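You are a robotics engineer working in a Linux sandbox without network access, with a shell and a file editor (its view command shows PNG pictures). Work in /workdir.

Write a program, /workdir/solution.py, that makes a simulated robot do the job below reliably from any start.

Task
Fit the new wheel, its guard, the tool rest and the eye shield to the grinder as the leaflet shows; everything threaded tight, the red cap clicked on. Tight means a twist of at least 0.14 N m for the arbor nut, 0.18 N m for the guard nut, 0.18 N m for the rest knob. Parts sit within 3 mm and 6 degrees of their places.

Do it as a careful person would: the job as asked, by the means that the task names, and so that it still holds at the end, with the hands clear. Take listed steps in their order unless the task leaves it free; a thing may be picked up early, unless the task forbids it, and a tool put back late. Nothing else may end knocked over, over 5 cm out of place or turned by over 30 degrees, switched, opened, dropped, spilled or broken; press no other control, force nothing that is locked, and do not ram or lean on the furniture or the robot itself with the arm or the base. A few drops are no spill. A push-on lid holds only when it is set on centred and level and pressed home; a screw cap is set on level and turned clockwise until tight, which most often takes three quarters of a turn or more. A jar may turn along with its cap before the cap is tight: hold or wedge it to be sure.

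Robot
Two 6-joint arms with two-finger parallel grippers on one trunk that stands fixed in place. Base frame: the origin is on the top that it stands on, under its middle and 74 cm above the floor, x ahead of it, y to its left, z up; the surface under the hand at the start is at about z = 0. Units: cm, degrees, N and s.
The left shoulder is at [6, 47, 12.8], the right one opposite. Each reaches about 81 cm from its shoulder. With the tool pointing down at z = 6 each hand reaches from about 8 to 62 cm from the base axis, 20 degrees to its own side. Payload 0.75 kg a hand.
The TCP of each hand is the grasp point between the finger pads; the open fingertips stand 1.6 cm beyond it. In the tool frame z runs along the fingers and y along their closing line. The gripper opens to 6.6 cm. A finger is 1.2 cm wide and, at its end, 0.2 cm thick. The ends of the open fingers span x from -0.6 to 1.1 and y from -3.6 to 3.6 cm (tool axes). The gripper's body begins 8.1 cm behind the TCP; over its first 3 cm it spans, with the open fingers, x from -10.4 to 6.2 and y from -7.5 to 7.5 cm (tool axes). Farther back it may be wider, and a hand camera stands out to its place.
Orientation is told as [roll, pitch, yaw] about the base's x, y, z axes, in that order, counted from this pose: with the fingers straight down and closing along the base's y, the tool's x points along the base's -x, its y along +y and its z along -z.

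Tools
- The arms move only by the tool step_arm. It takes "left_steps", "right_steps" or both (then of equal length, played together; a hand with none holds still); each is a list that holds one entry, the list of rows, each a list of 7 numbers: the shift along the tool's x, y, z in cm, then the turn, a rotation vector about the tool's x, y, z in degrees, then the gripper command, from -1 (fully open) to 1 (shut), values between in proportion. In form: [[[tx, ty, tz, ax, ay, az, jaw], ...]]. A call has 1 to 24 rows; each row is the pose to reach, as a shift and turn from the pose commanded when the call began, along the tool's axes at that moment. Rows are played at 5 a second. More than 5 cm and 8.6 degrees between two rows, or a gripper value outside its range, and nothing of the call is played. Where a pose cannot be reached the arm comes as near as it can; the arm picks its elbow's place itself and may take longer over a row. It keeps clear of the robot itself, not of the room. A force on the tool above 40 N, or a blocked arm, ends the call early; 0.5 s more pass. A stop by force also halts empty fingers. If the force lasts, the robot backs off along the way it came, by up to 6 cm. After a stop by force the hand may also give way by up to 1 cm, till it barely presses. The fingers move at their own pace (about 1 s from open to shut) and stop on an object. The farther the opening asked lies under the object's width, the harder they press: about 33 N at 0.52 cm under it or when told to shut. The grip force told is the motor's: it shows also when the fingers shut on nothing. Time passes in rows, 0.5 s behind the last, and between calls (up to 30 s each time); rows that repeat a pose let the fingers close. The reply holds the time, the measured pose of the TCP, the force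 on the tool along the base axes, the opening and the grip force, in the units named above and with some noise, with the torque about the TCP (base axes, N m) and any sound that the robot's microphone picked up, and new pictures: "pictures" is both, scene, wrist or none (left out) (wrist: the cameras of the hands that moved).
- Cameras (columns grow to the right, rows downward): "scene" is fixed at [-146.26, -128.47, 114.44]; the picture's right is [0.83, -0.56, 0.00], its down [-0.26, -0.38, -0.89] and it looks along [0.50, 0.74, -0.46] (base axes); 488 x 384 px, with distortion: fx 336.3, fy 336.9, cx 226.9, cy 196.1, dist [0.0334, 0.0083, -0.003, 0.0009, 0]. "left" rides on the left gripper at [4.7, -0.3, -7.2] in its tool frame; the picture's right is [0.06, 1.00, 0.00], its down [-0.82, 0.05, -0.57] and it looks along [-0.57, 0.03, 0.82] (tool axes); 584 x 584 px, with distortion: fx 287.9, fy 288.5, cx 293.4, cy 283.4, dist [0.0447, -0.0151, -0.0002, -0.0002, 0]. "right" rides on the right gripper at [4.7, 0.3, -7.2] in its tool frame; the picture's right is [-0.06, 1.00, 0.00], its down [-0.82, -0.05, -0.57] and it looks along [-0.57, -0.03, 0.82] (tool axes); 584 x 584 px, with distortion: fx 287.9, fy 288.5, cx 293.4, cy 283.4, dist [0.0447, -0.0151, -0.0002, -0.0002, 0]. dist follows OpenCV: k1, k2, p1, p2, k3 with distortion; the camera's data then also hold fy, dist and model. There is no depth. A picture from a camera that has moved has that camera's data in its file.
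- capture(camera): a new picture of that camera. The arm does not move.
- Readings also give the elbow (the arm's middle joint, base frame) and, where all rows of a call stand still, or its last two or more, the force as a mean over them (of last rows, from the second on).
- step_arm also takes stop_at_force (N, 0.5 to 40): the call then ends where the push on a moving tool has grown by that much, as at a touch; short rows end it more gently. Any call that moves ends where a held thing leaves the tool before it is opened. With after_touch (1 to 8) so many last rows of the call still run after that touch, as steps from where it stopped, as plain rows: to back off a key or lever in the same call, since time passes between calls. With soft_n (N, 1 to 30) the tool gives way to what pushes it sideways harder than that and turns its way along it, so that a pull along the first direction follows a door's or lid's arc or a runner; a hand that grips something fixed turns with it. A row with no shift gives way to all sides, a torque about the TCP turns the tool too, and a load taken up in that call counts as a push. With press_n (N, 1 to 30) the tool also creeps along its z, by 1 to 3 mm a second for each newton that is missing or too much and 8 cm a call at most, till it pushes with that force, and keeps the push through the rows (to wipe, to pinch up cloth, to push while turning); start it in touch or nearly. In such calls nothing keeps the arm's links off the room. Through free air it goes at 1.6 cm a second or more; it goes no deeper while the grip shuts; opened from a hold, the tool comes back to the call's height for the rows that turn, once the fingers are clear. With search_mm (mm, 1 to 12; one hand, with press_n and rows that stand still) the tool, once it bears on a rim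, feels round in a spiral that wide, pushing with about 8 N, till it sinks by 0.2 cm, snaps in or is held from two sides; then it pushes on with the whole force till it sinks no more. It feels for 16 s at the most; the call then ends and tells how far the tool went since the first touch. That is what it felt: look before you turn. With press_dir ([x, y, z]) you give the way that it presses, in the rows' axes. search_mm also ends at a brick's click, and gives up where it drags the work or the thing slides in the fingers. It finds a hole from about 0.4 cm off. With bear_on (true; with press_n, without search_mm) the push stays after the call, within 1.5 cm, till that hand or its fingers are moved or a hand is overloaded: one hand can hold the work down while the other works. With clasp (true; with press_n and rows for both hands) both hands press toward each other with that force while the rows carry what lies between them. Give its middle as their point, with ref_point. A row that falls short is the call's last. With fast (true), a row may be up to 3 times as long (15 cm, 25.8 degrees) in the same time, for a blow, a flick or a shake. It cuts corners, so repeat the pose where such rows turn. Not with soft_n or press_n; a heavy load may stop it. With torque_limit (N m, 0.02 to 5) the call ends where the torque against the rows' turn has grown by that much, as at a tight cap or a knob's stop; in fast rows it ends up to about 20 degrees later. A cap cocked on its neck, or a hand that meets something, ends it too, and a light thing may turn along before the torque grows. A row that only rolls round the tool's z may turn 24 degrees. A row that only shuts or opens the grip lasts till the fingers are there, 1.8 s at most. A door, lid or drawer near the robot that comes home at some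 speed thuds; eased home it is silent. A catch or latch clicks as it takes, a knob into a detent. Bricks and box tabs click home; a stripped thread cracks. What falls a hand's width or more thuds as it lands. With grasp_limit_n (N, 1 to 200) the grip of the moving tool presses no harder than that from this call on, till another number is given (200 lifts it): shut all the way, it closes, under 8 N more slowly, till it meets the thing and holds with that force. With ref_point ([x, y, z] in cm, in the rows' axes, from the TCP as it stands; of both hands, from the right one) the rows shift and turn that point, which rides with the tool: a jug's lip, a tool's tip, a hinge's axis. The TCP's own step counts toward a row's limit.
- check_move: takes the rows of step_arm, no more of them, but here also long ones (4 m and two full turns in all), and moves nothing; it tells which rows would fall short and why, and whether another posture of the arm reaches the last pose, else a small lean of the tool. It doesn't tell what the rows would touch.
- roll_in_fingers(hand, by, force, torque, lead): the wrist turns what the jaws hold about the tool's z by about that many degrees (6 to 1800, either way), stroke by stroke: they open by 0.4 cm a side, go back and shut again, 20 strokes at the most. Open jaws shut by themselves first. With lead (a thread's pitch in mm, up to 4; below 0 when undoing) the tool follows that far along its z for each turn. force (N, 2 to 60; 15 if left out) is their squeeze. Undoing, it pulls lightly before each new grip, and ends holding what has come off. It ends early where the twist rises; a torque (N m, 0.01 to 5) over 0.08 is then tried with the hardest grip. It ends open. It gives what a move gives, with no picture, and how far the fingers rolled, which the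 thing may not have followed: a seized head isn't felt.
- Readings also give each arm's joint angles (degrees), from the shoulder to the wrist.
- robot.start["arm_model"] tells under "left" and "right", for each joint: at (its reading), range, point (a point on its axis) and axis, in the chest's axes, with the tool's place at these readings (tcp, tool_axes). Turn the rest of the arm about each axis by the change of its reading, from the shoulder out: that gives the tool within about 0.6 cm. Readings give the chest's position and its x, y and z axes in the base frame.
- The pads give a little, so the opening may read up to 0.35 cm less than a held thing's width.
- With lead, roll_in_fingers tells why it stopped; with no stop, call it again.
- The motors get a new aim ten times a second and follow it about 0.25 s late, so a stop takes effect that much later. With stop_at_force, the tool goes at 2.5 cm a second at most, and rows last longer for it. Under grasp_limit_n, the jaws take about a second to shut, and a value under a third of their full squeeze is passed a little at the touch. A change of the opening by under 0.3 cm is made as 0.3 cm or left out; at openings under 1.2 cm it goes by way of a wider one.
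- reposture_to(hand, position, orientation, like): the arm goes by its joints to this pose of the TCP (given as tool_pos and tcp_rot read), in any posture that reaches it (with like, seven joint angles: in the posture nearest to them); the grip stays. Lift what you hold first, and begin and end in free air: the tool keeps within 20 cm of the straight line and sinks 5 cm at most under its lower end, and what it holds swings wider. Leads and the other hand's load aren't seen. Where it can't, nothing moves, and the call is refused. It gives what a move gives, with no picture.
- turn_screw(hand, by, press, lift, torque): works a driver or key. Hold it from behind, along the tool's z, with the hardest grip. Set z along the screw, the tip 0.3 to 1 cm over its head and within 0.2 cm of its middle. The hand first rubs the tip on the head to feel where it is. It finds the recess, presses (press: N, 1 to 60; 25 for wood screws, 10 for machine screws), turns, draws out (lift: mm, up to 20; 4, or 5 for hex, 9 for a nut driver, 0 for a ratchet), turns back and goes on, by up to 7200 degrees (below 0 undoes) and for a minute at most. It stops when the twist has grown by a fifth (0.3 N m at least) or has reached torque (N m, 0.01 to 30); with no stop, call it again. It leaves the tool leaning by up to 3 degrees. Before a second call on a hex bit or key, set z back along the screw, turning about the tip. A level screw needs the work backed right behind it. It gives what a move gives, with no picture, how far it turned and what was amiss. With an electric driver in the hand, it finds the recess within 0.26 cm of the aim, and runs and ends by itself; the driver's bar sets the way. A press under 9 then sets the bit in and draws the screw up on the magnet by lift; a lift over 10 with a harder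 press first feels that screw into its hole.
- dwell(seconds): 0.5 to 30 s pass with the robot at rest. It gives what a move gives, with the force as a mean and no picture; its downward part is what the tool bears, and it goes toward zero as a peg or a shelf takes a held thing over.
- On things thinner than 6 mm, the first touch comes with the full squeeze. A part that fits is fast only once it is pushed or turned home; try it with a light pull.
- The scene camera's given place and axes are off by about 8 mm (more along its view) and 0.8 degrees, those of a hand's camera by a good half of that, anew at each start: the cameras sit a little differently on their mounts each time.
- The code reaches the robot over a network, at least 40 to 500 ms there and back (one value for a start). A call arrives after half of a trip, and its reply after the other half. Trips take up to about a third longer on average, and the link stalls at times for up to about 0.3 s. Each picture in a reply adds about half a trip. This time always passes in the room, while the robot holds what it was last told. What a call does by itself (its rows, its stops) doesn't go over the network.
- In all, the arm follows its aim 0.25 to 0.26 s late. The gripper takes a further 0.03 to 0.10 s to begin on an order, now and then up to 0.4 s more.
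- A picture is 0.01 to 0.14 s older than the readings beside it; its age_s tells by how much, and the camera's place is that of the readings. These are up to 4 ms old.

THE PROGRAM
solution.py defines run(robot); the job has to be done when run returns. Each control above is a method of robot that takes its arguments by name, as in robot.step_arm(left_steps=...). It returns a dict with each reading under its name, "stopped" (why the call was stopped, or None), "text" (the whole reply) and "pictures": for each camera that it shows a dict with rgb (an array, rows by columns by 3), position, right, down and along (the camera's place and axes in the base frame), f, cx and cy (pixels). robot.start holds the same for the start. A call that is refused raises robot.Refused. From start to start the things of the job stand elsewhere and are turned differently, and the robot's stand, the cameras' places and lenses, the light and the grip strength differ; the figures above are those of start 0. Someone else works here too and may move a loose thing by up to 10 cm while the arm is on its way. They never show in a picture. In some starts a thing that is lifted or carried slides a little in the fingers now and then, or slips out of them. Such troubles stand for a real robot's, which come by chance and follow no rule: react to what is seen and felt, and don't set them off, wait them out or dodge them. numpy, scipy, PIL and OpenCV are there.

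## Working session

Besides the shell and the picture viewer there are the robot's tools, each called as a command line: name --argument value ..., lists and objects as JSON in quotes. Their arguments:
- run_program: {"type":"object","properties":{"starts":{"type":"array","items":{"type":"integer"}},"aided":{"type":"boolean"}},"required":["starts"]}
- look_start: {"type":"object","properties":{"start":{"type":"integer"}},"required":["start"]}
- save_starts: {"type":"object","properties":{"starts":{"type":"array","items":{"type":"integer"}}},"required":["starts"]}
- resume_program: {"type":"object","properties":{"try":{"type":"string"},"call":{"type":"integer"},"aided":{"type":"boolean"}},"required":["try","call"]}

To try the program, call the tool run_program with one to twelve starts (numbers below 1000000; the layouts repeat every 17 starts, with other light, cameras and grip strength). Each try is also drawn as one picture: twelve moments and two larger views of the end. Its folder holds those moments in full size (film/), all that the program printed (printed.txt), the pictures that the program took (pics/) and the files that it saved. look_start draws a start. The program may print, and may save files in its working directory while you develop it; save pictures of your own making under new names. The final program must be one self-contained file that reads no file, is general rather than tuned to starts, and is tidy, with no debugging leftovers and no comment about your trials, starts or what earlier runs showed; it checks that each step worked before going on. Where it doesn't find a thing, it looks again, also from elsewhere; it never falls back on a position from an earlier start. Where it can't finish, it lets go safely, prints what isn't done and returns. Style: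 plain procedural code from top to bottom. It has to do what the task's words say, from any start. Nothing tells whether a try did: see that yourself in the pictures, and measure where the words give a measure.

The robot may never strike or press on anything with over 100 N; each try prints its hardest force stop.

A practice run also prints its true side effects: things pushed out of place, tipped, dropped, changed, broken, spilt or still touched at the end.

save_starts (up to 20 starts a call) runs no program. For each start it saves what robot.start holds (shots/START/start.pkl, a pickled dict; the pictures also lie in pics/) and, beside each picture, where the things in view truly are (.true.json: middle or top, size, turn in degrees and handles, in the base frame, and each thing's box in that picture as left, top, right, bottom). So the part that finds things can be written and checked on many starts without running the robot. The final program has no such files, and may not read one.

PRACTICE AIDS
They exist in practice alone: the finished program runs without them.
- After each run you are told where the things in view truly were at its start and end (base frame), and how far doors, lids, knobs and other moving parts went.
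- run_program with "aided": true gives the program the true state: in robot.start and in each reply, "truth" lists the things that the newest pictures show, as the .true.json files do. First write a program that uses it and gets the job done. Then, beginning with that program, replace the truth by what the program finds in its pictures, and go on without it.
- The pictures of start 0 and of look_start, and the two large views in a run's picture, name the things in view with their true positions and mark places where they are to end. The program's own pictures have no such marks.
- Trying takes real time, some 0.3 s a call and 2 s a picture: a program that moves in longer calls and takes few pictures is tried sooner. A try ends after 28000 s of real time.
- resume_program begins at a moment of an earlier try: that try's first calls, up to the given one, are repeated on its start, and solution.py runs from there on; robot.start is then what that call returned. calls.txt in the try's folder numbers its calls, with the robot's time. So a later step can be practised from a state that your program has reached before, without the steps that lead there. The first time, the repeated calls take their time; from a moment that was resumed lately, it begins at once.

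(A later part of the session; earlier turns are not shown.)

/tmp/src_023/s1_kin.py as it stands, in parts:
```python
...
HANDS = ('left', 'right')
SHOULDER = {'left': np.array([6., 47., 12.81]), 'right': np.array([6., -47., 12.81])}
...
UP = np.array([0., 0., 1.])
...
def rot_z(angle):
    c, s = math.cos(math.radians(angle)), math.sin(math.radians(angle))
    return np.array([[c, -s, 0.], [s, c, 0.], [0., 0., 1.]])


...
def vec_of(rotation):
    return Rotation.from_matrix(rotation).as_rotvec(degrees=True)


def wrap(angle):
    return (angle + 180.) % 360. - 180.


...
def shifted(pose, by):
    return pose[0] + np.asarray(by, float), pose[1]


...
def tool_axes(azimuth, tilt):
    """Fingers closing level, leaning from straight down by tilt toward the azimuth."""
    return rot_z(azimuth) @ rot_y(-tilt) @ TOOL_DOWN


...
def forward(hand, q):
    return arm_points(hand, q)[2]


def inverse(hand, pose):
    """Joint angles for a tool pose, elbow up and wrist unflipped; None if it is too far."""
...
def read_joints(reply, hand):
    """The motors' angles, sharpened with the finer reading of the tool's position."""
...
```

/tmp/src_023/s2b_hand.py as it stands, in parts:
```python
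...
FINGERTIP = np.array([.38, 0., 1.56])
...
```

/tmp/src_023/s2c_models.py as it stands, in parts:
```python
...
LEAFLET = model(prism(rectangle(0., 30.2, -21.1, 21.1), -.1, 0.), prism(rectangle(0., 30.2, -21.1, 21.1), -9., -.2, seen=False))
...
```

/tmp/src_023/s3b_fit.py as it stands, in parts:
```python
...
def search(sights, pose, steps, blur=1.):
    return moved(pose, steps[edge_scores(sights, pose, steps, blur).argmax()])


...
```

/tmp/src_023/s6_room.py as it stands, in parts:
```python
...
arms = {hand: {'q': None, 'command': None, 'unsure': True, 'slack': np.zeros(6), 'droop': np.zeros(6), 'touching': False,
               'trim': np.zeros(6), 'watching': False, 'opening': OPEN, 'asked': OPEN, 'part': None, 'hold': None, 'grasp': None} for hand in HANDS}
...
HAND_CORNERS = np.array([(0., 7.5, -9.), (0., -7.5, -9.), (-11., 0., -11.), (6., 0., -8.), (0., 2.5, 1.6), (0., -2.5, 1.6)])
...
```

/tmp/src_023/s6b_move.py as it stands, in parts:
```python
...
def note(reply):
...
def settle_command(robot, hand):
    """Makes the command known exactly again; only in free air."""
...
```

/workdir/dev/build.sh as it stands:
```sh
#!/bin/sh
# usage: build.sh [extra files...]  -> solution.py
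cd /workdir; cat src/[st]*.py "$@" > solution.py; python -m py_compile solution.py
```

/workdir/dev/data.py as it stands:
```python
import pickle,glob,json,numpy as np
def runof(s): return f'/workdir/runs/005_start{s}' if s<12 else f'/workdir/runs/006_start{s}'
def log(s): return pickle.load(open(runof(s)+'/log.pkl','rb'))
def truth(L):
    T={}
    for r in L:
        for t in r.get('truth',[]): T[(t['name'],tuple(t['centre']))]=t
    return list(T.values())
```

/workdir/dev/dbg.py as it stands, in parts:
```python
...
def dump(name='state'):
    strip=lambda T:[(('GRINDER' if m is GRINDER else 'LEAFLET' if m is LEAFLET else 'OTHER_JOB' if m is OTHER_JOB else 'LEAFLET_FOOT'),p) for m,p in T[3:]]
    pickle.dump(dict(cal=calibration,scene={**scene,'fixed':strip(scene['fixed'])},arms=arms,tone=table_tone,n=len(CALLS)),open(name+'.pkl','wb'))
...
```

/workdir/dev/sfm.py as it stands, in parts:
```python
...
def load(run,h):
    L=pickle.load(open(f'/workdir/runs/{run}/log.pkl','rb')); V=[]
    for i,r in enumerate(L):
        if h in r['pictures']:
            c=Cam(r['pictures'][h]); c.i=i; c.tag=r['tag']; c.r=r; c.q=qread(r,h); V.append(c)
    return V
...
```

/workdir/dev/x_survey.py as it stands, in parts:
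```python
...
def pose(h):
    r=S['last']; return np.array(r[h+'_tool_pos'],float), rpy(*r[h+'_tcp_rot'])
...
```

```bash
cd /workdir; cat > /tmp/t.py <<'E'
import pickle,glob,numpy as np,collections,re
for d in sorted(glob.glob('runs/019_*')+glob.glob('runs/02[0-3]_*'),key=lambda d:(int(d.split('start')[1])%17,d)):
    try: s=pickle.load(open(d+'/state.pkl','rb'))['scene']
    except Exception: continue
    L=[p for n,p in s['fixed'] if n=='LEAFLET_FOOT']
    g=s['grinder'][0]
    print(int(d.split('start')[1])%17,d[5:],(L[0][0][:2]-g[:2]).round(1) if L else 'NO LEAFLET',round(float(np.degrees(np.arctan2(L[0][1][1,0],L[0][1][0,0]))),1) if L else '', end=' | ')
    T=open(d+'/out.txt').read()
    print('reach',T.count('out of reach'),'body',T.count("robot's body"),'force',T.count('passed its limit'),'noroute',T.count('no route'),'refused',T.count('refused'))
E
python /tmp/t.py; grep -h "out of reach" runs/019_*/out.txt runs/02*/out.txt | cut -c1-200 | sed 's/.*can.: //' | sed 's/[0-9.]\+/N/g' | sort | uniq -c | sort -rn | head
```

```text
0 019_start0 [ 14.1 -28.7] 0.1 | reach 0 body 0 force 1 noroute 0 refused 0
0 020_start0 [ 14.2 -28.7] 0.2 | reach 0 body 0 force 0 noroute 0 refused 0
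0 021_start102 [ 14.1 -28.7] 0.1 | reach 0 body 0 force 0 noroute 0 refused 0
0 023_start1003 [ 14.1 -28.7] 0.0 | reach 0 body 0 force 0 noroute 0 refused 0
1 019_start1 [ 14.9 -27.8] -0.9 | reach 1 body 1 force 0 noroute 0 refused 0
1 020_start1 [ 14.9 -27.8] -1.0 | reach 0 body 0 force 0 noroute 0 refused 0
1 023_start1004 [ 14.9 -27.8] -0.9 | reach 0 body 0 force 0 noroute 0 refused 0
2 019_start2 [ 13.9 -29.2] -0.2 | reach 0 body 0 force 0 noroute 0 refused 0
2 021_start104 [ 14.  -29.2] -0.1 | reach 0 body 0 force 0 noroute 0 refused 0
2 023_start1005 [ 14.  -29.3] 0.0 | reach 0 body 0 force 0 noroute 0 refused 0
3 019_start3 [ 14.9 -33.2] 1.2 | reach 0 body 0 force 0 noroute 0 refused 0
3 020_start3 [ 14.9 -33.3] 0.9 | reach 0 body 0 force 0 noroute 0 refused 0
3 023_start1006 [ 14.9 -33.2] 1.0 | reach 0 body 0 force 10 noroute 0 refused 0
4 019_start4 [ 14.2 -29. ] 0.3 | reach 0 body 0 force 0 noroute 0 refused 0
4 020_start4 [ 14.2 -29. ] 0.3 | reach 0 body 0 force 0 noroute 0 refused 0
4 021_start106 [ 14.3 -29. ] 0.3 | reach 0 body 0 force 0 noroute 0 refused 0
4 022_start106 [ 14.2 -29. ] 0.3 | reach 0 body 0 force 0 noroute 0 refused 0
4 023_start1007 [ 14.2 -28.9] 0.4 | reach 0 body 0 force 0 noroute 0 refused 0
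5 019_start5 [ 14.2 -29.1] 0.3 | reach 0 body 0 force 0 noroute 0 refused 0
5 021_start107 [ 14.2 -29. ] 0.3 | reach 0 body 0 force 0 noroute 0 refused 0
5 022_start107 [ 14.2 -29. ] 0.3 | reach 0 body 0 force 0 noroute 0 refused 0
5 023_start1008 [ 14.2 -29. ] 0.4 | reach 0 body 0 force 0 noroute 0 refused 0
6 019_start6 [ 13.9 -29.2] -0.1 | reach 6 body 6 force 2 noroute 0 refused 0
6 021_start108 [ 13.9 -29.3] -0.1 | reach 2 body 2 force 0 noroute 0 refused 0
6 022_start108 [ 13.7 -29.2] -0.1 | reach 2 body 2 force 0 noroute 0 refused 0
6 023_start1009 [ 14.  -29.2] -0.1 | reach 2 body 2 force 0 noroute 0 refused 0
7 019_start7 [ 14.9 -29.2] 0.3 | reach 16 body 16 force 9 noroute 0 refused 0
7 020_start7 [ 14.9 -29.2] 0.2 | reach 0 body 0 force 0 noroute 0 refused 0
7 023_start1010 [ 14.9 -29.2] 0.1 | reach 0 body 0 force 0 noroute 0 refused 0
8 019_start8 [ 14.1 -33.6] -1.7 | reach 0 body 0 force 1 noroute 0 refused 0
8 020_start8 [ 14.1 -33.6] -1.8 | reach 0 body 0 force 0 noroute 0 refused 0
8 021_start110 [ 14.1 -33.6] -1.8 | reach 0 body 0 force 0 noroute 0 refused 0
8 022_start110 [ 14.1 -33.6] -1.8 | reach 0 body 0 force 0 noroute 0 refused 0
8 023_start1011 [ 14.1 -33.5] -1.8 | reach 0 body 0 force 0 noroute 0 refused 0
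9 019_start9 [ 14.2 -29.5] -0.6 | reach 0 body 0 force 0 noroute 0 refused 0
9 021_start111 [ 14.2 -29.5] -0.6 | reach 2 body 2 force 0 noroute 0 refused 0
9 022_start111 [ 14.2 -29.5] -0.5 | reach 0 body 0 force 0 noroute 0 refused 0
10 019_start10 [ 13.9 -29.3] -0.7 | reach 0 body 0 force 0 noroute 0 refused 0
10 021_start112 [ 13.9 -29.3] -0.6 | reach 0 body 0 force 0 noroute 0 refused 0
11 019_start11 [ 14.4 -28.2] 0.6 | reach 1 body 1 force 2 noroute 0 refused 0
11 020_start11 [ 14.4 -28.1] 0.5 | reach 0 body 0 force 0 noroute 0 refused 0
12 020_start12 [ 14.1 -33.3] 3.2 | reach 0 body 0 force 0 noroute 0 refused 0
13 020_start13 [ 14.3 -30.5] -0.7 | reach 0 body 0 force 0 noroute 0 refused 0
13 022_start115 [ 14.3 -30.5] -0.9 | reach 0 body 0 force 1 noroute 0 refused 0
14 020_start14 [ 14.6 -28.1] 1.5 | reach 0 body 0 force 0 noroute 0 refused 0
14 023_start1000 [ 14.6 -28. ] 1.5 | reach 0 body 0 force 0 noroute 0 refused 0
15 020_start15 [ 14.4 -34.8] 0.9 | reach 0 body 0 force 0 noroute 0 refused 0
15 022_start117 [ 14.3 -34.8] 0.9 | reach 0 body 0 force 0 noroute 0 refused 0
15 023_start1001 [ 14.4 -34.8] 1.0 | reach 0 body 0 force 0 noroute 0 refused 0
16 020_start16 [ 15.  -28.6] -1.2 | reach 0 body 0 force 0 noroute 0 refused 0
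16 022_start118 [ 14.8 -28.3] -0.8 | reach 0 body 0 force 0 noroute 0 refused 0
16 023_start1002 [ 14.9 -28.3] -1.0 | reach 0 body 0 force 0 noroute 0 refused 0
     32 "row N (row N: the arm would meet the robot's body; short by N cm and N degrees)"}
```

```bash
cd /workdir; cat > /tmp/t.py <<'E'
exec(open('/workdir/dev/load.py').read())
import glob
def fb(hand,pose):
    P=pose[0]-SHOULDER[hand]+HAND_CORNERS@pose[1].T
    return np.array([math.hypot(x,y)+max(0,z-8) for x,y,z in P]),P[:,2]
for d in ['019_start1','019_start6','021_start108','022_start108','023_start1009','019_start7','021_start111','019_start11']:
    C=pickle.load(open(f'runs/{d}/calls.pkl','rb')); k=0
    for i,(n,kw,hs,cmd,r) in enumerate(C):
        key=[a for a in r if 'out of reach' in a]
        if key and k<3:
            k+=1
            h=key[0].split()[0]; q=read_joints(r,h); p=forward(h,q)
            print(d,i+1,h,r[key[0]][-30:],'cmd',cmd[h][0],fb(h,cmd[h])[0].round(1),'got',p[0],fb(h,p)[0].round(1),fb(h,p)[1].round(0),'q',q.round(0), 'z',p[1][:,2].round(2))
E
python /tmp/t.py; for d in 019_start6 021_start108 022_start108; do grep -A8 "===== sleeve 6\|===== sleeve 5" runs/$d/out.txt | cut -c1-150 | grep -v close| head -8; done
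```

```text
019_start1 202 right ort by 0.5 cm and 0.0 degrees) cmd [ 21.04 -47.92   7.68] [21.9 12.4 25.5 12.3 16.8 13.2] got [ 21.14 -47.94   8.29] [22.  12.4 25.5 12.4 16.9 13.3] [ 4.  4.  5.  4. -6. -6.] q [-10. -28. 146.   6.  69.  37.] z [-0.1   0.11 -0.99]
019_start6 264 left ort by 0.2 cm and 4.0 degrees) cmd [13.15 30.47  6.11] [15.5 20.5 27.9 11.8 16.9 19.9] got [ 9.05 31.7   5.16] [13.9 21.7 26.7 12.  13.8 17.3] [ -0.   2.   0.   2. -10.  -9.] q [-61. -21. 149. -16.  63. -15.] z [-0.3   0.04 -0.95]
019_start6 265 left ort by 1.1 cm and 6.0 degrees) cmd [10.53 28.88  3.27] [14.  20.9 26.9 12.1 17.5 20.9] got [ 8.93 31.85  5.03] [13.9 21.6 26.6 12.  13.6 17.1] [ -0.   2.  -0.   1. -10.  -9.] q [-61. -20. 149. -16.  63. -15.] z [-0.3   0.05 -0.95]
019_start6 267 left ort by 0.5 cm and 4.0 degrees) cmd [ 9.39 29.15  1.72] [13.8 21.5 26.8 12.4 16.8 20.4] got [ 8.21 34.98  4.75] [13.2 20.7 25.6 11.5 10.5 13. ] [  2.  -2.  -1.   1.  -9. -10.] q [-82. -15. 147.   2.  71. -39.] z [-0.03  0.4  -0.92]
021_start108 305 right ort by 0.6 cm and 0.0 degrees) cmd [ 16.71 -38.73   4.83] [20.6 18.2 28.3 12.4 13.6 12.3] got [ 17.   -38.57   5.3 ] [20.9 18.5 28.7 12.7 13.9 12.7] [ 0.  0. -4.  2. -9. -9.] q [ 31.  -7. 141.   5.  76.   5.] z [-0.47 -0.19 -0.87]
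021_start108 306 right ort by 0.3 cm and 0.0 degrees) cmd [ 16.3  -39.01   4.06] [20.2 17.7 27.9 11.9 13.1 11.8] got [ 16.99 -38.58   5.25] [20.9 18.5 28.7 12.7 13.9 12.7] [ 0.  0. -4.  2. -9. -9.] q [ 31.  -7. 141.   5.  76.   5.] z [-0.47 -0.19 -0.86]
022_start108 287 right ort by 0.6 cm and 0.0 degrees) cmd [ 16.6  -38.84   4.87] [20.5 18.  28.2 12.2 13.5 12.2] got [ 17.12 -38.82   5.45] [20.7 18.5 28.6 12.6 13.8 12.7] [ 1.  0. -3.  3. -9. -9.] q [ 30.  -8. 141.   4.  76.   4.] z [-0.47 -0.18 -0.87]
022_start108 288 right ort by 0.5 cm and 0.0 degrees) cmd [ 16.14 -39.04   4.03] [20.1 17.5 27.7 11.7 13.  11.7] got [ 17.09 -38.83   5.39] [20.7 18.5 28.6 12.6 13.8 12.6] [ 1.  0. -3.  3. -9. -9.] q [ 30.  -8. 141.   4.  76.   4.] z [-0.47 -0.18 -0.87]
023_start1009 261 right ort by 0.5 cm and 0.0 degrees) cmd [ 16.6  -38.83   4.84] [20.4 18.1 28.2 12.2 13.5 12.2] got [ 16.99 -38.7    5.39] [20.8 18.4 28.6 12.6 13.8 12.6] [ 1.  0. -3.  3. -9. -9.] q [ 31.  -8. 141.   5.  76.   5.] z [-0.47 -0.19 -0.86]
023_start1009 262 right ort by 0.3 cm and 0.0 degrees) cmd [ 16.16 -39.04   4.02] [20.  17.6 27.7 11.7 13.  11.7] got [ 16.97 -38.71   5.37] [20.8 18.4 28.6 12.6 13.8 12.6] [ 0.  0. -3.  2. -9. -9.] q [ 31.  -8. 141.   5.  76.   5.] z [-0.47 -0.19 -0.86]
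019_start7 426 right ort by 1.2 cm and 5.0 degrees) cmd [ 19.62 -41.62   6.04] [21.9 18.8 29.1 13.8 15.4 12.9] got [ 17.05 -36.55   9.08] [24.4 16.1 28.3 15.3 16.3 12.9] [ 3.  5.  0.  6. -5. -5.] q [ 32. -12. 136.   9.  84.  30.] z [-0.49 -0.13 -0.86]
019_start7 427 right ort by 0.8 cm and 5.0 degrees) cmd [ 16.97 -39.45   3.07] [20.6 15.8 26.8 11.8 14.7 11.3] got [ 14.06 -34.05   6.39] [26.  15.7 27.7 18.  16.3 12.5] [-2.  4. -2.  3. -9. -7.] q [ 52.  -2. 135.   5.  82.  52.] z [-0.42 -0.4  -0.81]
019_start7 432 right ort by 0.3 cm and 3.0 degrees) cmd [ 15.05 -38.01   2.05] [20.9 13.7 25.5 11.5 14.4 10.5] got [ 13.38 -35.05   3.37] [25.  14.6 26.6 17.3 15.  11.3] [ -6.   1.  -5.  -1. -12. -10.] q [ 54.   2. 139.   3.  76.  57.] z [-0.39 -0.46 -0.8 ]
021_start111 118 left ort by 1.3 cm and 1.0 degrees) cmd [-17.28  -1.61   5.47] [45.8 60.8 54.  53.7 51.5 56.5] got [-15.56   5.6   18.4 ] [43.  60.2 55.7 50.4 44.5 49.4] [13. 15. 19. 12.  4.  4.] q [-123.   16.   79.   14.   78. -100.] z [ 0.12 -0.24 -0.96]
021_start111 120 left ort by 0.4 cm and 0.0 degrees) cmd [-11.37   5.63   9.79] [38.9 45.1 53.4 36.9 44.6 46.5] got [-15.63   5.49  19.49] [44.2 61.4 56.8 51.7 44.6 49.5] [14. 17. 20. 13.  5.  6.] q [-123.   16.   77.   14.   80. -100.] z [ 0.12 -0.24 -0.96]
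019_start11 173 right ort by 0.4 cm and 4.0 degrees) cmd [ 17.8  -52.92   8.75] [12.2 19.7 24.7 10.  11.7 14.6] got [ 19.97 -55.01   7.96] [10.  24.6 22.2 17.  13.5 18.3] [ 5.  3.  6.  3. -6. -7.] q [-32. -26. 145.   2.  68. -82.] z [-0.09  0.09 -0.99]
300 ===== sleeve 6.21 right -30.0 [ 15.91 -39.51   0.  ] l0.0 y24  1331 97
305   ! step_arm {'right hand out of reach, approached as far as the arm can': "row 4 (row 4: the arm would meet the robot's body; short by 0.6 cm and
306   ! step_arm {'right hand out of reach, approached as far as the arm can': "row 4 (row 4: the arm would meet the robot's body; short by 0.3 cm and
306   near [0.56 0.34 0.93] F [ 1.5 -0.2  2.8] T [-0.03  0.16 -0.03] w 3.1 g 0.0
307   near [0.53 0.34 1.  ] F [1.3 1.5 2.9] T [-0.1   0.15  0.03] w 3.1 g 0.1
308   near [0.52 0.33 1.07] F [2.5 0.7 1.5] T [-0.14  0.17  0.06] w 3.1 g 0.0
310 picked F [-0.1  0.1 -4.9] T [ 0.11 -0.13  0.  ] w 1.09 g 32.5 [-0.07  0.    1.19] rot [-0.2 -0.4 -0.2]
282 ===== sleeve 6.19 right -30.0 [ 15.92 -39.5    0.  ] l0.0 y24  1432 121
287   ! step_arm {'right hand out of reach, approached as far as the arm can': "row 4 (row 4: the arm would meet the robot's body; short by 0.6 cm and
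288   ! step_arm {'right hand out of reach, approached as far as the arm can': "row 5 (row 5: the arm would meet the robot's body; short by 0.5 cm and
288   near [0.61 0.17 1.07] F [1.1 1.3 4. ] T [-0.08  0.15  0.01] w 3.1 g 0.1
289   near [0.59 0.18 1.09] F [1.6 0.4 3.3] T [-0.09  0.17  0.06] w 3.1 g 0.1
290   near [0.55 0.14 1.05] F [2.  0.9 3.2] T [-0.11  0.13  0.07] w 3.1 g 0.1
292 picked F [ 0.  -0.4 -5.3] T [ 0.11 -0.15 -0.01] w 1.09 g 32.7 [-0.07  0.    1.17] rot [-0.  -0.1  0.1]
```

```bash
cd /workdir; cat > /tmp/exp.py <<'E'

def run(robot):
    import pickle
    note(robot.start)
    for hand in HANDS: settle_command(robot, hand)
    hand='right'; origin,axes=arms[hand]['command']
    rng=np.random.default_rng(1); out=[]
    while len(out)<700:
        r=rng.uniform(8.5,16.); h=rng.uniform(-10,110); z=rng.choice([.3,.3,1.5,2.8,4.]); az=h+rng.uniform(-150,150)*rng.choice([.4,1]); tilt=rng.uniform(-45,40)
        ax=tool_axes(az,tilt); tip=SHOULDER[hand]*(1,1,0)+rot_z(h)@(r,0,0)+z*UP
        pose=(tip-ax@FINGERTIP,ax); q=inverse(hand,pose)
        if q is None or q[2]>165 or q[4]<10 or q[4]>118 or abs(q[5])>160 or abs(q[3])>100 or q[1]<-95: continue
        P=pose[0]-SHOULDER[hand]+HAND_CORNERS@pose[1].T
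        if min(math.hypot(x,y)+max(0,zz-8) for x,y,zz in P)<8.5: continue
        out_way=rot_z(h)[:,0]
        rows=[shifted(pose,14*out_way+15*UP),shifted(pose,10*out_way),pose]
        steps=[[[*map(float,(p[0]-origin)@axes),*map(float,vec_of(axes.T@p[1])),0.] for p in rows]]
        try: t=robot.check_move(right_steps=steps)['text']
        except robot.Refused as e: t='REF '+str(e)
        out.append((pose,q,r,h,z,az,tilt,t))
        if len(out)<12: print(t)
    pickle.dump(out,open('exp.pkl','wb'))
E
sh dev/build.sh dev/dbg.py /tmp/exp.py
```

```text
(no output)
```

run_program --starts '[6]' --aided true

```text
start 6: the program ran to its end; ended at 154 s after 702 calls; force stops 0; side effects: none; picture: runs/024_start6/film.png
truly, at the start (base frame, cm): motor bearing middle [24.1, 5.9, 0.6], turned -21.0 degrees; guard back middle [47.3, 20.2, 0.7], turned 163.0 degrees; shaft collar middle [19.6, -1.3, 0.5], turned -49.0 degrees; wheel flange middle [8.2, 8.5, 0.4], turned -135.0 degrees; wheel flange middle [33.0, 14.4, 0.4], turned 178.0 degrees; new grinding wheel middle [30.1, 41.5, 3.8], turned -105.0 degrees; guard sleeve middle [36.4, -46.0, 2.3], turned 84.0 degrees; guard hood middle [40.2, -17.6, 3.1], turned -89.0 degrees; tool rest middle [19.7, -17.3, 2.6], turned 131.0 degrees; spark guard middle [29.0, -46.4, 2.1], turned 114.0 degrees; eye shield middle [0.4, 19.6, 2.4], turned -55.0 degrees; arbor nut middle [18.0, 4.8, 0.6], turned -107.0 degrees; guard nut middle [20.5, -10.0, 0.8], turned -58.0 degrees; guard nut middle [27.2, 12.4, 0.8], turned 78.0 degrees; guard nut middle [49.6, 0.0, 0.8], turned -19.0 degrees; rest knob middle [44.8, -31.7, 1.3], turned -131.0 degrees
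truly, at the end (base frame, cm): motor bearing middle [24.1, 5.9, 0.6], turned -21.0 degrees; guard back middle [47.3, 20.2, 0.7], turned 163.0 degrees; shaft collar middle [19.6, -1.3, 0.5], turned -49.0 degrees; wheel flange middle [8.2, 8.5, 0.4], turned -135.0 degrees; wheel flange middle [33.0, 14.4, 0.4], turned 178.0 degrees; new grinding wheel middle [30.1, 41.5, 3.8], turned -105.0 degrees; guard sleeve middle [36.4, -46.0, 2.3], turned 84.0 degrees; guard hood middle [40.2, -17.6, 3.1], turned -89.0 degrees; tool rest middle [19.7, -17.3, 2.6], turned 131.0 degrees; spark guard middle [29.0, -46.4, 2.1], turned 114.0 degrees; eye shield middle [0.4, 19.6, 2.4], turned -55.0 degrees; arbor nut middle [18.0, 4.8, 0.6], turned -107.0 degrees; guard nut middle [20.5, -10.0, 0.8], turned -58.0 degrees; guard nut middle [27.2, 12.4, 0.8], turned 78.0 degrees; guard nut middle [49.6, 0.0, 0.8], turned -19.0 degrees; rest knob middle [44.8, -31.7, 1.3], turned -131.0 degrees
right hand would fall short: row 3 (row 3: the arm would meet the robot's body; short by 3.7 cm and 0.0 degrees; no clear posture reaches the last pose from here)
every row is in reach
every row is in reach
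right hand would fall short: row 3 (row 3: the arm would meet the robot's body; short by 1.9 cm and 0.0 degrees; no clear posture reaches the last pose from here)
every row is in reach
right hand would fall short: row 3 (row 3: the arm would meet the robot's body; short by 3.9 cm and 0.0 degrees; no clear posture reaches the last pose from here)
every row is in reach
right hand would fall short: row 3 (row 3: the arm would meet the robot's body; short by 1.8 cm and 0.0 degrees; no clear posture reaches the last pose from here)
right hand would fall short: row 3 (row 3: the arm would meet the robot's body; short by 3.2 cm and 0.0 degrees; no clear posture reaches the last pose from here)
right hand would fall short: row 3 (row 3: the arm would meet the robot's body; short by 1.2 cm and 0.0 degrees; no clear posture reaches the last pose from here; it does with the tool turned by [-15.0, -1.0, 1.0] degrees about the base axes)
right hand would fall short: row 3 (row 3: the arm would meet the robot's body; short by 2.2 cm and 0.0 degrees; no clear posture reaches the last pose from here)
```

```bash
cd /workdir; cat > /tmp/t.py <<'E'
exec(open('/workdir/dev/load.py').read())
from scipy.optimize import minimize
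D=pickle.load(open('runs/024_start6/exp.pkl','rb'))
import collections
print(collections.Counter(re.sub(r'[-\d.]+','N',d[-1])[:110] for d in D).most_common(8))
rows=[]
for pose,q,r,h,z,az,tilt,t in D:
    if t.startswith('every'): s=0.
    else:
        m=re.search(r"short: row 3 \(row 3: the arm would meet the robot's body; short by ([\d.]+)",t)
        if not m: continue
        s=float(m.group(1))
    rows.append((pose,q,r,h,z,wrap(az-h),tilt,s))
print(len(rows),sum(r[-1]==0 for r in rows))
ok=[r for r in rows if r[-1]==0]
for r in sorted(ok,key=lambda r:r[2])[:25]:
    P=r[0][0]-SHOULDER['right']+HAND_CORNERS@r[0][1].T
    print(np.round(r[2:7],1),np.array([math.hypot(x,y)+max(0,z-8) for x,y,z in P]).round(1))
pickle.dump(rows,open('/tmp/rows.pkl','wb'))
fbs=np.array([[math.hypot(x,y)+max(0,z-8) for x,y,z in r[0][0]-SHOULDER['right']+HAND_CORNERS@r[0][1].T] for r in rows]); S=np.array([r[-1] for r in rows])
for lo in np.arange(8.5,16,.5):
    m=(fbs.min(1)>=lo)&(fbs.min(1)<lo+.5); print(lo,m.sum(),(S[m]==0).mean().round(2),S[m].max() if m.any() else '')
E
python /tmp/t.py
```

```text
[("right hand would fall short: row N (row N: the arm would meet the robot's body; short by N cm and N degrees; n", 402), ('every row is in reach', 272), ('right hand would fall short: row N, N, N (row N: joint N at its end (N is at the shoulder); short by N cm and ', 25), ("right hand would fall short: row N (row N: the arm would meet the robot's body; short by N cm and N degrees; a", 1)]
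674 272
[  9.1  97.3   0.3 -12.4 -42.2] [18.8 17.2 25.8 11.3 10.2  9.2]
[ 10.7  84.8   0.3  12.2 -33. ] [17.3 19.2 26.9 11.2 10.7 11.7]
[ 10.7  72.8   0.3  11.5 -44.3] [18.9 20.5 27.5 13.3 10.7 11.7]
[ 10.8  21.7   0.3  -1.8 -28. ] [17.9 17.6 26.7 10.3 11.4 11.3]
[ 10.8  56.    0.3  22.8 -34.3] [16.6 20.  26.8 11.5 10.4 12.3]
[ 11.   40.1   1.5  -8.1 -36.3] [19.7 18.4 27.5 12.1 11.9 11.2]
[ 11.1  70.6   0.3   1.2 -17.8] [16.4 16.6 25.8  8.7 11.7 11.8]
[ 11.2  91.3   1.5   6.8 -26.9] [17.4 18.5 27.  10.5 11.5 12. ]
[ 11.5  59.3   2.8   1.  -43. ] [20.3 20.5 28.4 13.9 12.  12. ]
[ 11.6  61.1   0.3  22.  -32.6] [17.  20.5 27.4 12.  11.2 13. ]
[ 11.6  97.1   1.5  10.8 -23.3] [16.8 18.6 26.9 10.3 11.8 12.6]
[ 11.7  24.9   1.5   1.5 -25.5] [18.  18.3 27.3 10.7 12.2 12.3]
[ 11.7  88.2   1.5 -19.1 -20.2] [18.8 15.5 26.3  9.8 13.  11.4]
[ 11.7  89.3   0.3   6.  -42.7] [20.1 20.9 28.5 14.  11.9 12.4]
[ 11.7  52.1   4.   18.9 -22.7] [16.  19.2 26.7 10.3 11.5 13. ]
[ 11.7  93.5   0.3  24.7 -35. ] [17.2 21.1 27.6 12.6 11.2 13.2]
[ 11.9 102.4   0.3   7.  -44.3] [20.4 21.4 28.8 14.6 12.1 12.7]
[ 11.9  58.8   2.8  -9.4 -18.6] [18.2 16.5 26.6  9.7 12.9 12.1]
[ 12.   90.9   4.   12.1 -36.6] [19.  20.9 28.4 13.1 12.  13. ]
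[ 12.   47.7   1.5  34.4 -40.3] [17.  22.2 27.5 13.6 11.  13.7]
[ 12.    9.5   1.5 -22.2 -43.3] [22.2 18.9 28.4 14.3 13.4 11.6]
[ 12.   52.2   0.3  20.2 -22.3] [16.  19.5 26.9 10.6 11.7 13.4]
[ 12.1  17.6   0.3  30.6 -42. ] [17.8 22.4 27.9 14.  11.2 13.7]
[ 12.1  38.4   0.3 -19.3 -36.4] [21.3 18.3 28.3 13.2 13.4 11.8]
[ 12.1  35.2   1.5  -0.5 -41.9] [20.9 20.8 29.  14.3 12.7 12.6]
8.5 81 0.04 6.0
9.0 86 0.07 5.3
9.5 69 0.19 4.4
10.0 62 0.23 4.0
10.5 71 0.23 3.7
11.0 48 0.4 2.7
11.5 54 0.52 2.7
12.0 46 0.61 2.3
12.5 38 0.76 1.3
13.0 33 0.91 1.1
13.5 36 1.0 0.0
14.0 23 1.0 0.0
14.5 14 1.0 0.0
15.0 7 1.0 0.0
15.5 5 1.0 0.0
```

```bash
cd /workdir; wc -l src/*; cat src/s9_handle.py
```

```text
   174 src/s1_kin.py
   139 src/s2a_solids.py
    23 src/s2b_hand.py
    78 src/s2c_models.py
    60 src/s3_cam.py
   151 src/s3b_fit.py
   138 src/s4_cal.py
   219 src/s5_find.py
   129 src/s5b_fallen.py
   177 src/s6_room.py
   159 src/s6b_move.py
   207 src/s7_plan.py
    99 src/s7b_right.py
   136 src/s8_survey.py
   324 src/s9_handle.py
   269 src/t1_job.py
  2482 total


# ----------------------------------------------------------------------------- picking up and putting down

def close_up(robot, hand, reply, part, pose, reach):
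    """Fits the part in the hand's picture. Returns its pose and how well edges and colour agree."""
    view, others = look(robot, hand, reply), things(part)
    pose, agreement = fit_standing([view], part['kind'], pose, others, reach)
    share = tone_share([view], part['kind'], pose, others)
    say('  close', round(agreement, 2), round(share, 2), pp(pose), truth(part['kind'], pose[0]))  # DBG
    shots('pick', [view], None, (SHAPES[part['kind']], pose))  # DBG
    return pose, agreement * min(1., .5 + share / .3)


def grip(robot, hand, part, grasp, pose):
    """Brings the open fingers the last way round the part and shuts them. Returns whether they hold it."""
    arm, tool = arms[hand], compose(pose, grasp['pose'])
    glide(robot, hand, [backed(tool, .7)], .4)
    for _ in range(3):
        if glide(robot, hand, [tool], .2, True)['stopped']:
            return False
        miss = tool_pose(hand)[0] - tool[0]
        say('  near', miss, forces(hand))  # DBG
        if norm(miss[:2]) < .25 and miss[2] < .12:
            break
    play(robot, with_jaws(hand, 0.))
    hold = compose(invert(tool_pose(hand)), pose)
    if abs(arm['opening'] + .15 - grasp['width']) < .55:
        arm.update(part=part, grasp=grasp, hold=shifted(hold, (0., (invert(grasp['pose'])[0] - hold[0])[1], 0.)))
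    return arm['part'] is not None


def take_hold(robot, move):
    """Looks at the part twice on the way to it and grips it. Returns whether it is held."""
    hand, part, grasp, arm = move['hand'], move['part'], move['grasp'], arms[move['hand']]
    arm.update(asked=OPEN, trim=np.zeros(6), unsure=True)
    reply = travel(robot, hand, backed(compose(move['stand'], grasp['pose']), BACK_OFF), still=2, pictures='wrist')
    if not reply:
        failed_picks.append((hand, compose(move['stand'], grasp['pose'])))
        return False
    start = tool_pose(hand)
    pose, score = close_up(robot, hand, reply, part, move['stand'], 1.2)
    there = score > (.2 if part.get('checked') else .36)
    if there:
        arm['asked'] = move['opening']
        reply = glide(robot, hand, [backed(compose(pose, grasp['pose']), 2.2)], .9, still=1, pictures='wrist')
        pose, second = close_up(robot, hand, reply, part, pose, .4)
        there = second > (.4 if part.get('checked') else .65) * score
    forget(part)
    if there and grip(robot, hand, part, grasp, pose):
        return True
    scene['lost'].append((part['kind'], pose))
    failed_picks.extend([(hand, compose(pose, grasp['pose']))] * there)
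    play(robot, with_jaws(hand, move['opening'], commands_for(hand, line_of(hand, [start], 1.))))
    return False


def pick_up(robot, move):
    """Grips the part and lifts it; off the grinder with care, as it may be wedged there. Returns whether it is held."""
    hand, kind = move['hand'], move['part']['kind']
    if take_hold(robot, move):
        path = lift_path(kind, move['grasp'], tool_pose(hand), things()) or [shifted(tool_pose(hand), 3. * UP)]
        reply = glide(robot, hand, path, .7, **({'stop_at_force': 25.} if is_up_high(move['stand']) else {}))
        if reply['stopped'] and arms[hand]['part']:
            failed_picks.append((hand, compose(move['stand'], move['grasp']['pose'])))
            scene['lost'].append((kind, held_pose(hand)))
            let_go(robot, hand)
    return arms[hand]['part'] is not None


def tool_for(hand, pose):
    return compose(pose, invert(arms[hand]['hold']))


def height_of(hand):
    return held_pose(hand)[0][2]


def let_go(robot, hand, gap=EASE, **options):
    """Opens the fingers a little and draws the hand back."""
    arm, lifted = arms[hand], shifted(tool_pose(hand), .7 * UP)
    arm['part'] = None
    away = commands_for(hand, line_of(hand, [lifted, backed(lifted, BACK_OFF - 1.)], .7), True)
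    return play(robot, with_jaws(hand, min(OPEN, arm['grasp']['width'] + 2 * gap), away), **options)


def put_down(robot, hand, pose, grasp_at):
    """Sets the held part down on the table, with the tool at a pose in the part's frame. Returns whether it lies there.

    A part that was not upright, or is not set down so, has to be looked for afterwards.
    """
    arm, part, tool = arms[hand], arms[hand]['part'], compose(pose, grasp_at)
    balls = np.vstack([part_balls(part['kind'], arm['hold']), hand_balls(arm['opening'])])
    tool = shifted(tool, -(tool[0] + balls[:, :3] @ tool[1].T)[:, 2].min() * UP)
    if not travel(robot, hand, shifted(tool, 3. * UP)) or not arm['part']:
        return False
    glide(robot, hand, [shifted(tool, .8 * UP)], .5)
    for _ in range(3):
        if arm['part'] and tool_pose(hand)[0][2] > tool[0][2] + .05 and arm['force'][2] < 9.:
            glide(robot, hand, [shifted(tool, -.15 * UP)], .2, True)
    say('  put', tool_pose(hand)[0] - tool[0], forces(hand))  # DBG
    if not arm['part']:
        return False
    place = np.r_[held_pose(hand)[0][:2], 0.]
    if has_fallen(part) or lean_of(compose(tool, arm['hold'])) > LEVEL:
        scene['lost'].append((part['kind'], held_pose(hand)))
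    else:
        scene['loose'].append({'kind': part['kind'], 'pose': (place, pose[1])})
    let_go(robot, hand, .6 if has_fallen(part) else EASE)
    return True


def set_aside(robot, hand):
    """Puts the held part on some free place of the table, level if the hand can do that. Returns whether it stands there."""
    arm, kind = arms[hand], arms[hand]['part']['kind']
    park(robot, other(hand))
    for grasp in (dict(arm['grasp'], pose=invert(arm['hold'])), arm['grasp']):
        for spot in free_spots(kind, things()):
            for yaw in np.arange(0., 360., 30.) if 0 < LOOKS[kind][1] < 4 else (0.,):
                cost, stand, _ = picks(hand, kind, stands_of(kind, upright(*spot, yaw)), [grasp], things())[0]
                if cost < 3. and arm['part'] and put_down(robot, hand, stand, grasp['pose']):
                    return True
    return False


# ----------------------------------------------------------------------------- watching the work

SEEN = .36


def watch_pose(hand, target, worker_poses, part_thing):
    """Where the free hand sees best what the other one does at the target."""
    worker = other(hand)
    bodies = [arm_things(worker, inverse(worker, pose)) for pose in worker_poses]
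    shape, (origin, axes) = part_thing
    rim = origin + shape['edges'][::len(shape['edges']) // 40, :3] @ axes.T
    points = np.vstack([rim[~hidden_by([part_thing], rim + (0, 0, .03), rim.mean(0) + 30 * UP)][:30], np.linspace(target - .6 * UP, target + UP, 12)])
    first_sight = (target - compose(worker_poses[0], camera_mount(worker, calibration[worker]))[0])[:2]
    options = [(cost / 3 + (distance / 18) ** 2 + 1.5 * math.cos(math.radians(azimuth - heading(first_sight))) ** 2 + abs(tilt - 30) / 30, pose, eye)
               for cost, azimuth, tilt, distance, pose, eye in viewpoints(hand, target, (18., 30., 42.), (15., 18., 22., 27., 34.))]
    best = math.inf, None
    for cost, pose, eye in sorted(options, key=lambda option: option[0]):
        if cost < best[0]:
            hidden = behind_fingers({'tool': pose, 'pose': (eye, None), 'opening': OPEN}, points)
            cost += 3 * (hidden | hidden_by(bodies[0][:1] + assembly(), points + .04 * UP, eye)).mean()
            if cost < best[0] and clearance(hand_balls(OPEN, 3), [pose], things() + sum(bodies, []))[0] > 1.7:
                best = cost, pose
    return best[1]


def anchor(view, others):
    """Sets the view's pose right against the grinder and what is fitted to it."""
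    top = shifted(scene['grinder'], 15. * UP)
    pose = search(sights_of([view], assembly(), others, 6.), top, step_grid((.3, .1), (.3, .1), (.3, .1)))
    view['pose'] = compose(compose(top, invert(pose)), view['pose'])
    pose, agreement, _ = refine(sights_of([view], assembly(), others), top, [.15, .15, .15, .25, .25, .25], (2.5, 1.5))
    view['pose'] = compose(compose(top, invert(pose)), view['pose'])
    view['tool'] = compose(view['pose'], invert(camera_mount(view['hand'], calibration[view['hand']])))
    return agreement


def work_views(robot, hand, reply, kind, pose):
    """The working hand's view and, if it watches, the other's; both set right against the grinder."""
    views = [look(robot, hand, reply)] + ([look(robot, other(hand))] if arms[other(hand)]['watching'] else [])
    for view in views:
        anchor(view, [(SHAPES[kind], pose)] + arm_things(other(view['hand']))[:1])
    return views


def fit_at_grinder(views, kind, pose, guesses):
    """Fits a part at the grinder; each guess tells by which steps it may be off, the likeliest first.

    Returns its pose and how well its edges agree.
    """
    shape, bodies, found = SHAPES[kind], [arm_things(other(view['hand']))[:1] for view in views], []

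    def sights(at):
        return [(view, *visible_edges(view, [(shape, at)], assembly() + body, 1.5, int(140 + 30 * shape['high'][0]))) for view, body in zip(views, bodies)]

    for rank, ways in enumerate(guesses):
        for start in starting_turns(kind, pose):
            spread = np.vstack([ways, np.r_[0, 0, 0, 9. * UP]]) if kind == 'knob' else ways
            fit = home_in(sights(start), start, spread)
            for reaches in ((3., 2.), (2., 1.5)):
                fit, agreement, _ = refine(sights(fit), fit, spread, reaches, start)
            if kind == 'knob':
                fit = fit[0], fit[1] @ rot_z(yaw_of(pose) - yaw_of(fit))
            found.append((agreement - .02 * rank, agreement, fit))
    say('   fits', [round(entry[1], 2) for entry in found])  # DBG
    return max(found, key=lambda entry: entry[0])[:0:-1]


def slide_ways(hand, size):
    """The steps by which the held part is likely to be off: a little every way, more where it can slide between the fingers."""
    (origin, _), (position, axes), turns = held_pose(hand), tool_pose(hand), LOOKS[arms[hand]['part']['kind']][1] > 0
    pivot = np.r_[np.radians(np.cross(axes[:, 1], origin - position - axes @ FINGERTIP)), axes[:, 1]]
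    slides = [np.r_[.2 * axes[:, 0], 0, 0, 0], np.r_[.15 * axes[:, 2], 0, 0, 0], 3. * pivot, np.r_[0, 0, 0, 2. * turns * UP]]
    return np.vstack([size * np.array(slides), np.diag([.1, .1, .1, .4, .4, 0.])[:5]])


def trim_arm(hand, view):
    """Takes up the arm's remaining error as a view that was set right against the grinder tells it."""
    arms[hand]['trim'][:3] += np.linalg.solve(jacobian(hand, joints(hand))[:3, :3], view['tool'][0] - tool_pose(hand)[0])


def measure_held(robot, hand, reply=None):
    """Corrects the part's hold by what the hands see. Returns how well its edges agree, and by how much the hold was off."""
    kind = arms[hand]['part']['kind']
    views = work_views(robot, hand, reply, kind, held_pose(hand))
    trim_arm(hand, views[0])
    pose, agreement = fit_at_grinder(views, kind, held_pose(hand), [slide_ways(hand, size) for size in (.15, 1., 2., 4.)])
    change = pose_error(pose, held_pose(hand))
    arms[hand]['hold'] = compose(invert(tool_pose(hand)), pose)
    say('measured', round(agreement, 2), change, pp(pose), truth(kind, pose[0]))  # DBG
    shots('aim', views, hand)  # DBG
    return agreement, norm(change[:3]) + norm(change[3:]) / 12


def inspect(robot, hand, kind, pose, reply=None):
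    """Looks for a part near a pose at the grinder. Returns its pose and how well its edges agree."""
    views, turns = work_views(robot, hand, reply, kind, pose), LOOKS[kind][1] > 0
    guesses = [size * np.diag([.03, .03, .15, .7, .7, 1. * turns]) for size in (1., 3., 7.)]
    pose, agreement = fit_at_grinder(views, kind, pose, [np.diag([.025, .025, .2, .2, .2, 0.])] if kind in THREADS else guesses)
    shots('seen', views, None, (SHAPES[kind], pose))  # DBG
    return pose, agreement


# ----------------------------------------------------------------------------- setting a part on its pin

def bring(robot, hand, step, seat):
    """Carries the held part over its pin and sets the other hand to watch. Returns whether it is there."""
    kind, entry, watcher = step[0], step[3][0], other(hand)
    hover = at_height(seat, max(entry + 2.7, 19.8))
    if not travel(robot, hand, tool_for(hand, hover)) or not arms[hand]['part']:
        return False
    poses = [tool_for(hand, at_height(seat, height)) for height in (entry + .5, hover[0][2], seat[0][2])]
    watch = watch_pose(watcher, at_height(seat, entry)[0], poses + [backed(poses[-1], BACK_OFF)], (SHAPES[kind], at_height(seat, entry + .5)))
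    arms[watcher]['watching'] = watch is not None and travel(robot, watcher, watch) is not None
    return arms[hand]['part'] is not None


def badly_held(hand, step, seat):
    """Whether the part has slid so far in the fingers that it had better be gripped anew."""
    off = compose(arms[hand]['grasp']['pose'], arms[hand]['hold'])
    tools = [tool_for(hand, at_height(seat, height)) for height in (step[3][0] + 1.5, seat[0][2])]
    return lean_of(off) > 16. or norm(off[0]) > 1.3 or max(strain(hand, tool) for tool in tools) == math.inf


def aim(robot, hand, step, seat):
    """Holds the part over its pin till both cameras agree with where it is thought to be. Returns whether they do."""
    for _ in range(4):
        reply = glide(robot, hand, [tool_for(hand, at_height(seat, step[3][0] + 1.4))], .4, still=1, pictures='wrist')
        if not arms[hand]['part']:
            return False
        agreement, change = measure_held(robot, hand, reply)
        say('aim', pp(held_pose(hand), seat), forces(hand))  # DBG
        if badly_held(hand, step, seat):
            return False
        if change < .45 and agreement > SEEN:
            return True
    return False


def sink(robot, hand, seat, height, speed, radius, **options):
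    """Lowers the held part to a height while the wrist stirs it a little, so that its holes find their pins."""
    start = height_of(hand)
    count, path = int(np.clip((start - height) / speed + 1, 3, 22)), []
    for row in range(1, count + 1):
        q = inverse(hand, tool_for(hand, at_height(seat, start + (height - start) * row / count)))
        if q is not None:
            size, weight = radius * min(1., row / 5, count - row), np.array([50., 50., 7., 1.5, 1.5, 5.])
            stir = size * np.array([math.cos(.9 * row), math.sin(.9 * row), 0., 0., 0., 4. * math.sin(1.45 * row)])
            system = np.vstack([jacobian(hand, q) * weight[:, None], np.diag([8., 60., 20., 1., 1., 1.])])
            path.append(q + np.linalg.lstsq(system, np.r_[stir * weight, np.zeros(6)], rcond=None)[0])
    reply = play(robot, {hand: commands_for(hand, path or [joints(hand)], True)}, **options)
    say('  sink', round(height, 2), pp(held_pose(hand), seat), forces(hand))  # DBG
    return reply


def lowest_release(hand, seat):
    """How far down the fingers can follow the part and still open."""
    heights = seat[0][2] + np.arange(0., 1.25, .1)
    room = clearance(hand_balls(arms[hand]['grasp']['width'] + 2 * EASE), [tool_for(hand, at_height(seat, height)) for height in heights], things())
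    return heights[np.argmax(room > min(-.06, room.max() - .05))]


def highest_hole(kind, pose):
    return max((pose[0] + pose[1] @ (*hole, 0.))[2] for hole in HOLES.get(kind, [(0., 0.)]))


def pass_gate(robot, hand, step, seat, gate, floor, radius):
    """Stirs the part through a narrow place on its pin; further down, where the pin guides it, also with a harder push."""
    arm, kind, first = arms[hand], step[0], gate == step[3][0]
    if height_of(hand) > gate + .7:
        sink(robot, hand, seat, gate + .45, .3, 0.)
    for depth, through in ((.27 + 3 * radius, max(gate - .22, min(floor + .15, gate - .1))), (1.15, gate - .1))[:1 if first else 2]:
        reply = arm['part'] and sink(robot, hand, seat, max(gate, floor + .45) - depth, .05, radius, still=1, pictures='wrist')
        if arm['part'] and (first or LOOKS[kind][1] or height_of(hand) > gate - .4):
            measure_held(robot, hand, reply)
        if arm['part'] and highest_hole(kind, held_pose(hand)) < through:
            return True
    return False


def lower(robot, hand, step, seat, radius):
    """Takes the part down its pin, checking at each narrow place that it has passed. Returns whether it has."""
    arm, floor = arms[hand], lowest_release(hand, seat)
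    say('  floor', floor - seat[0][2])  # DBG
    if not all(pass_gate(robot, hand, step, seat, gate, floor, radius) for gate in step[3]):
        return False
    for _ in range(5):
        height = height_of(hand)
        if arm['part'] and height > floor + .08 and arm['force'][2] < 11.:
            sink(robot, hand, seat, max(height - 2.2, floor + .3) if height > floor + .7 else floor - .1, .22, .04)
    return arm['part'] is not None


def arc(hand, centre, tool, angle, drop):
    """Joint angles, one a row, that turn the tool about an upright pin and lower it meanwhile."""
    shares = np.linspace(0., 1., math.ceil(abs(angle) / 7.4 + .01) + 1)[1:]
    path = [inverse(hand, about(centre, tool, share * angle, share * drop)) for share in shares]
    return [q for q in path if q is not None] or [joints(hand)]
```

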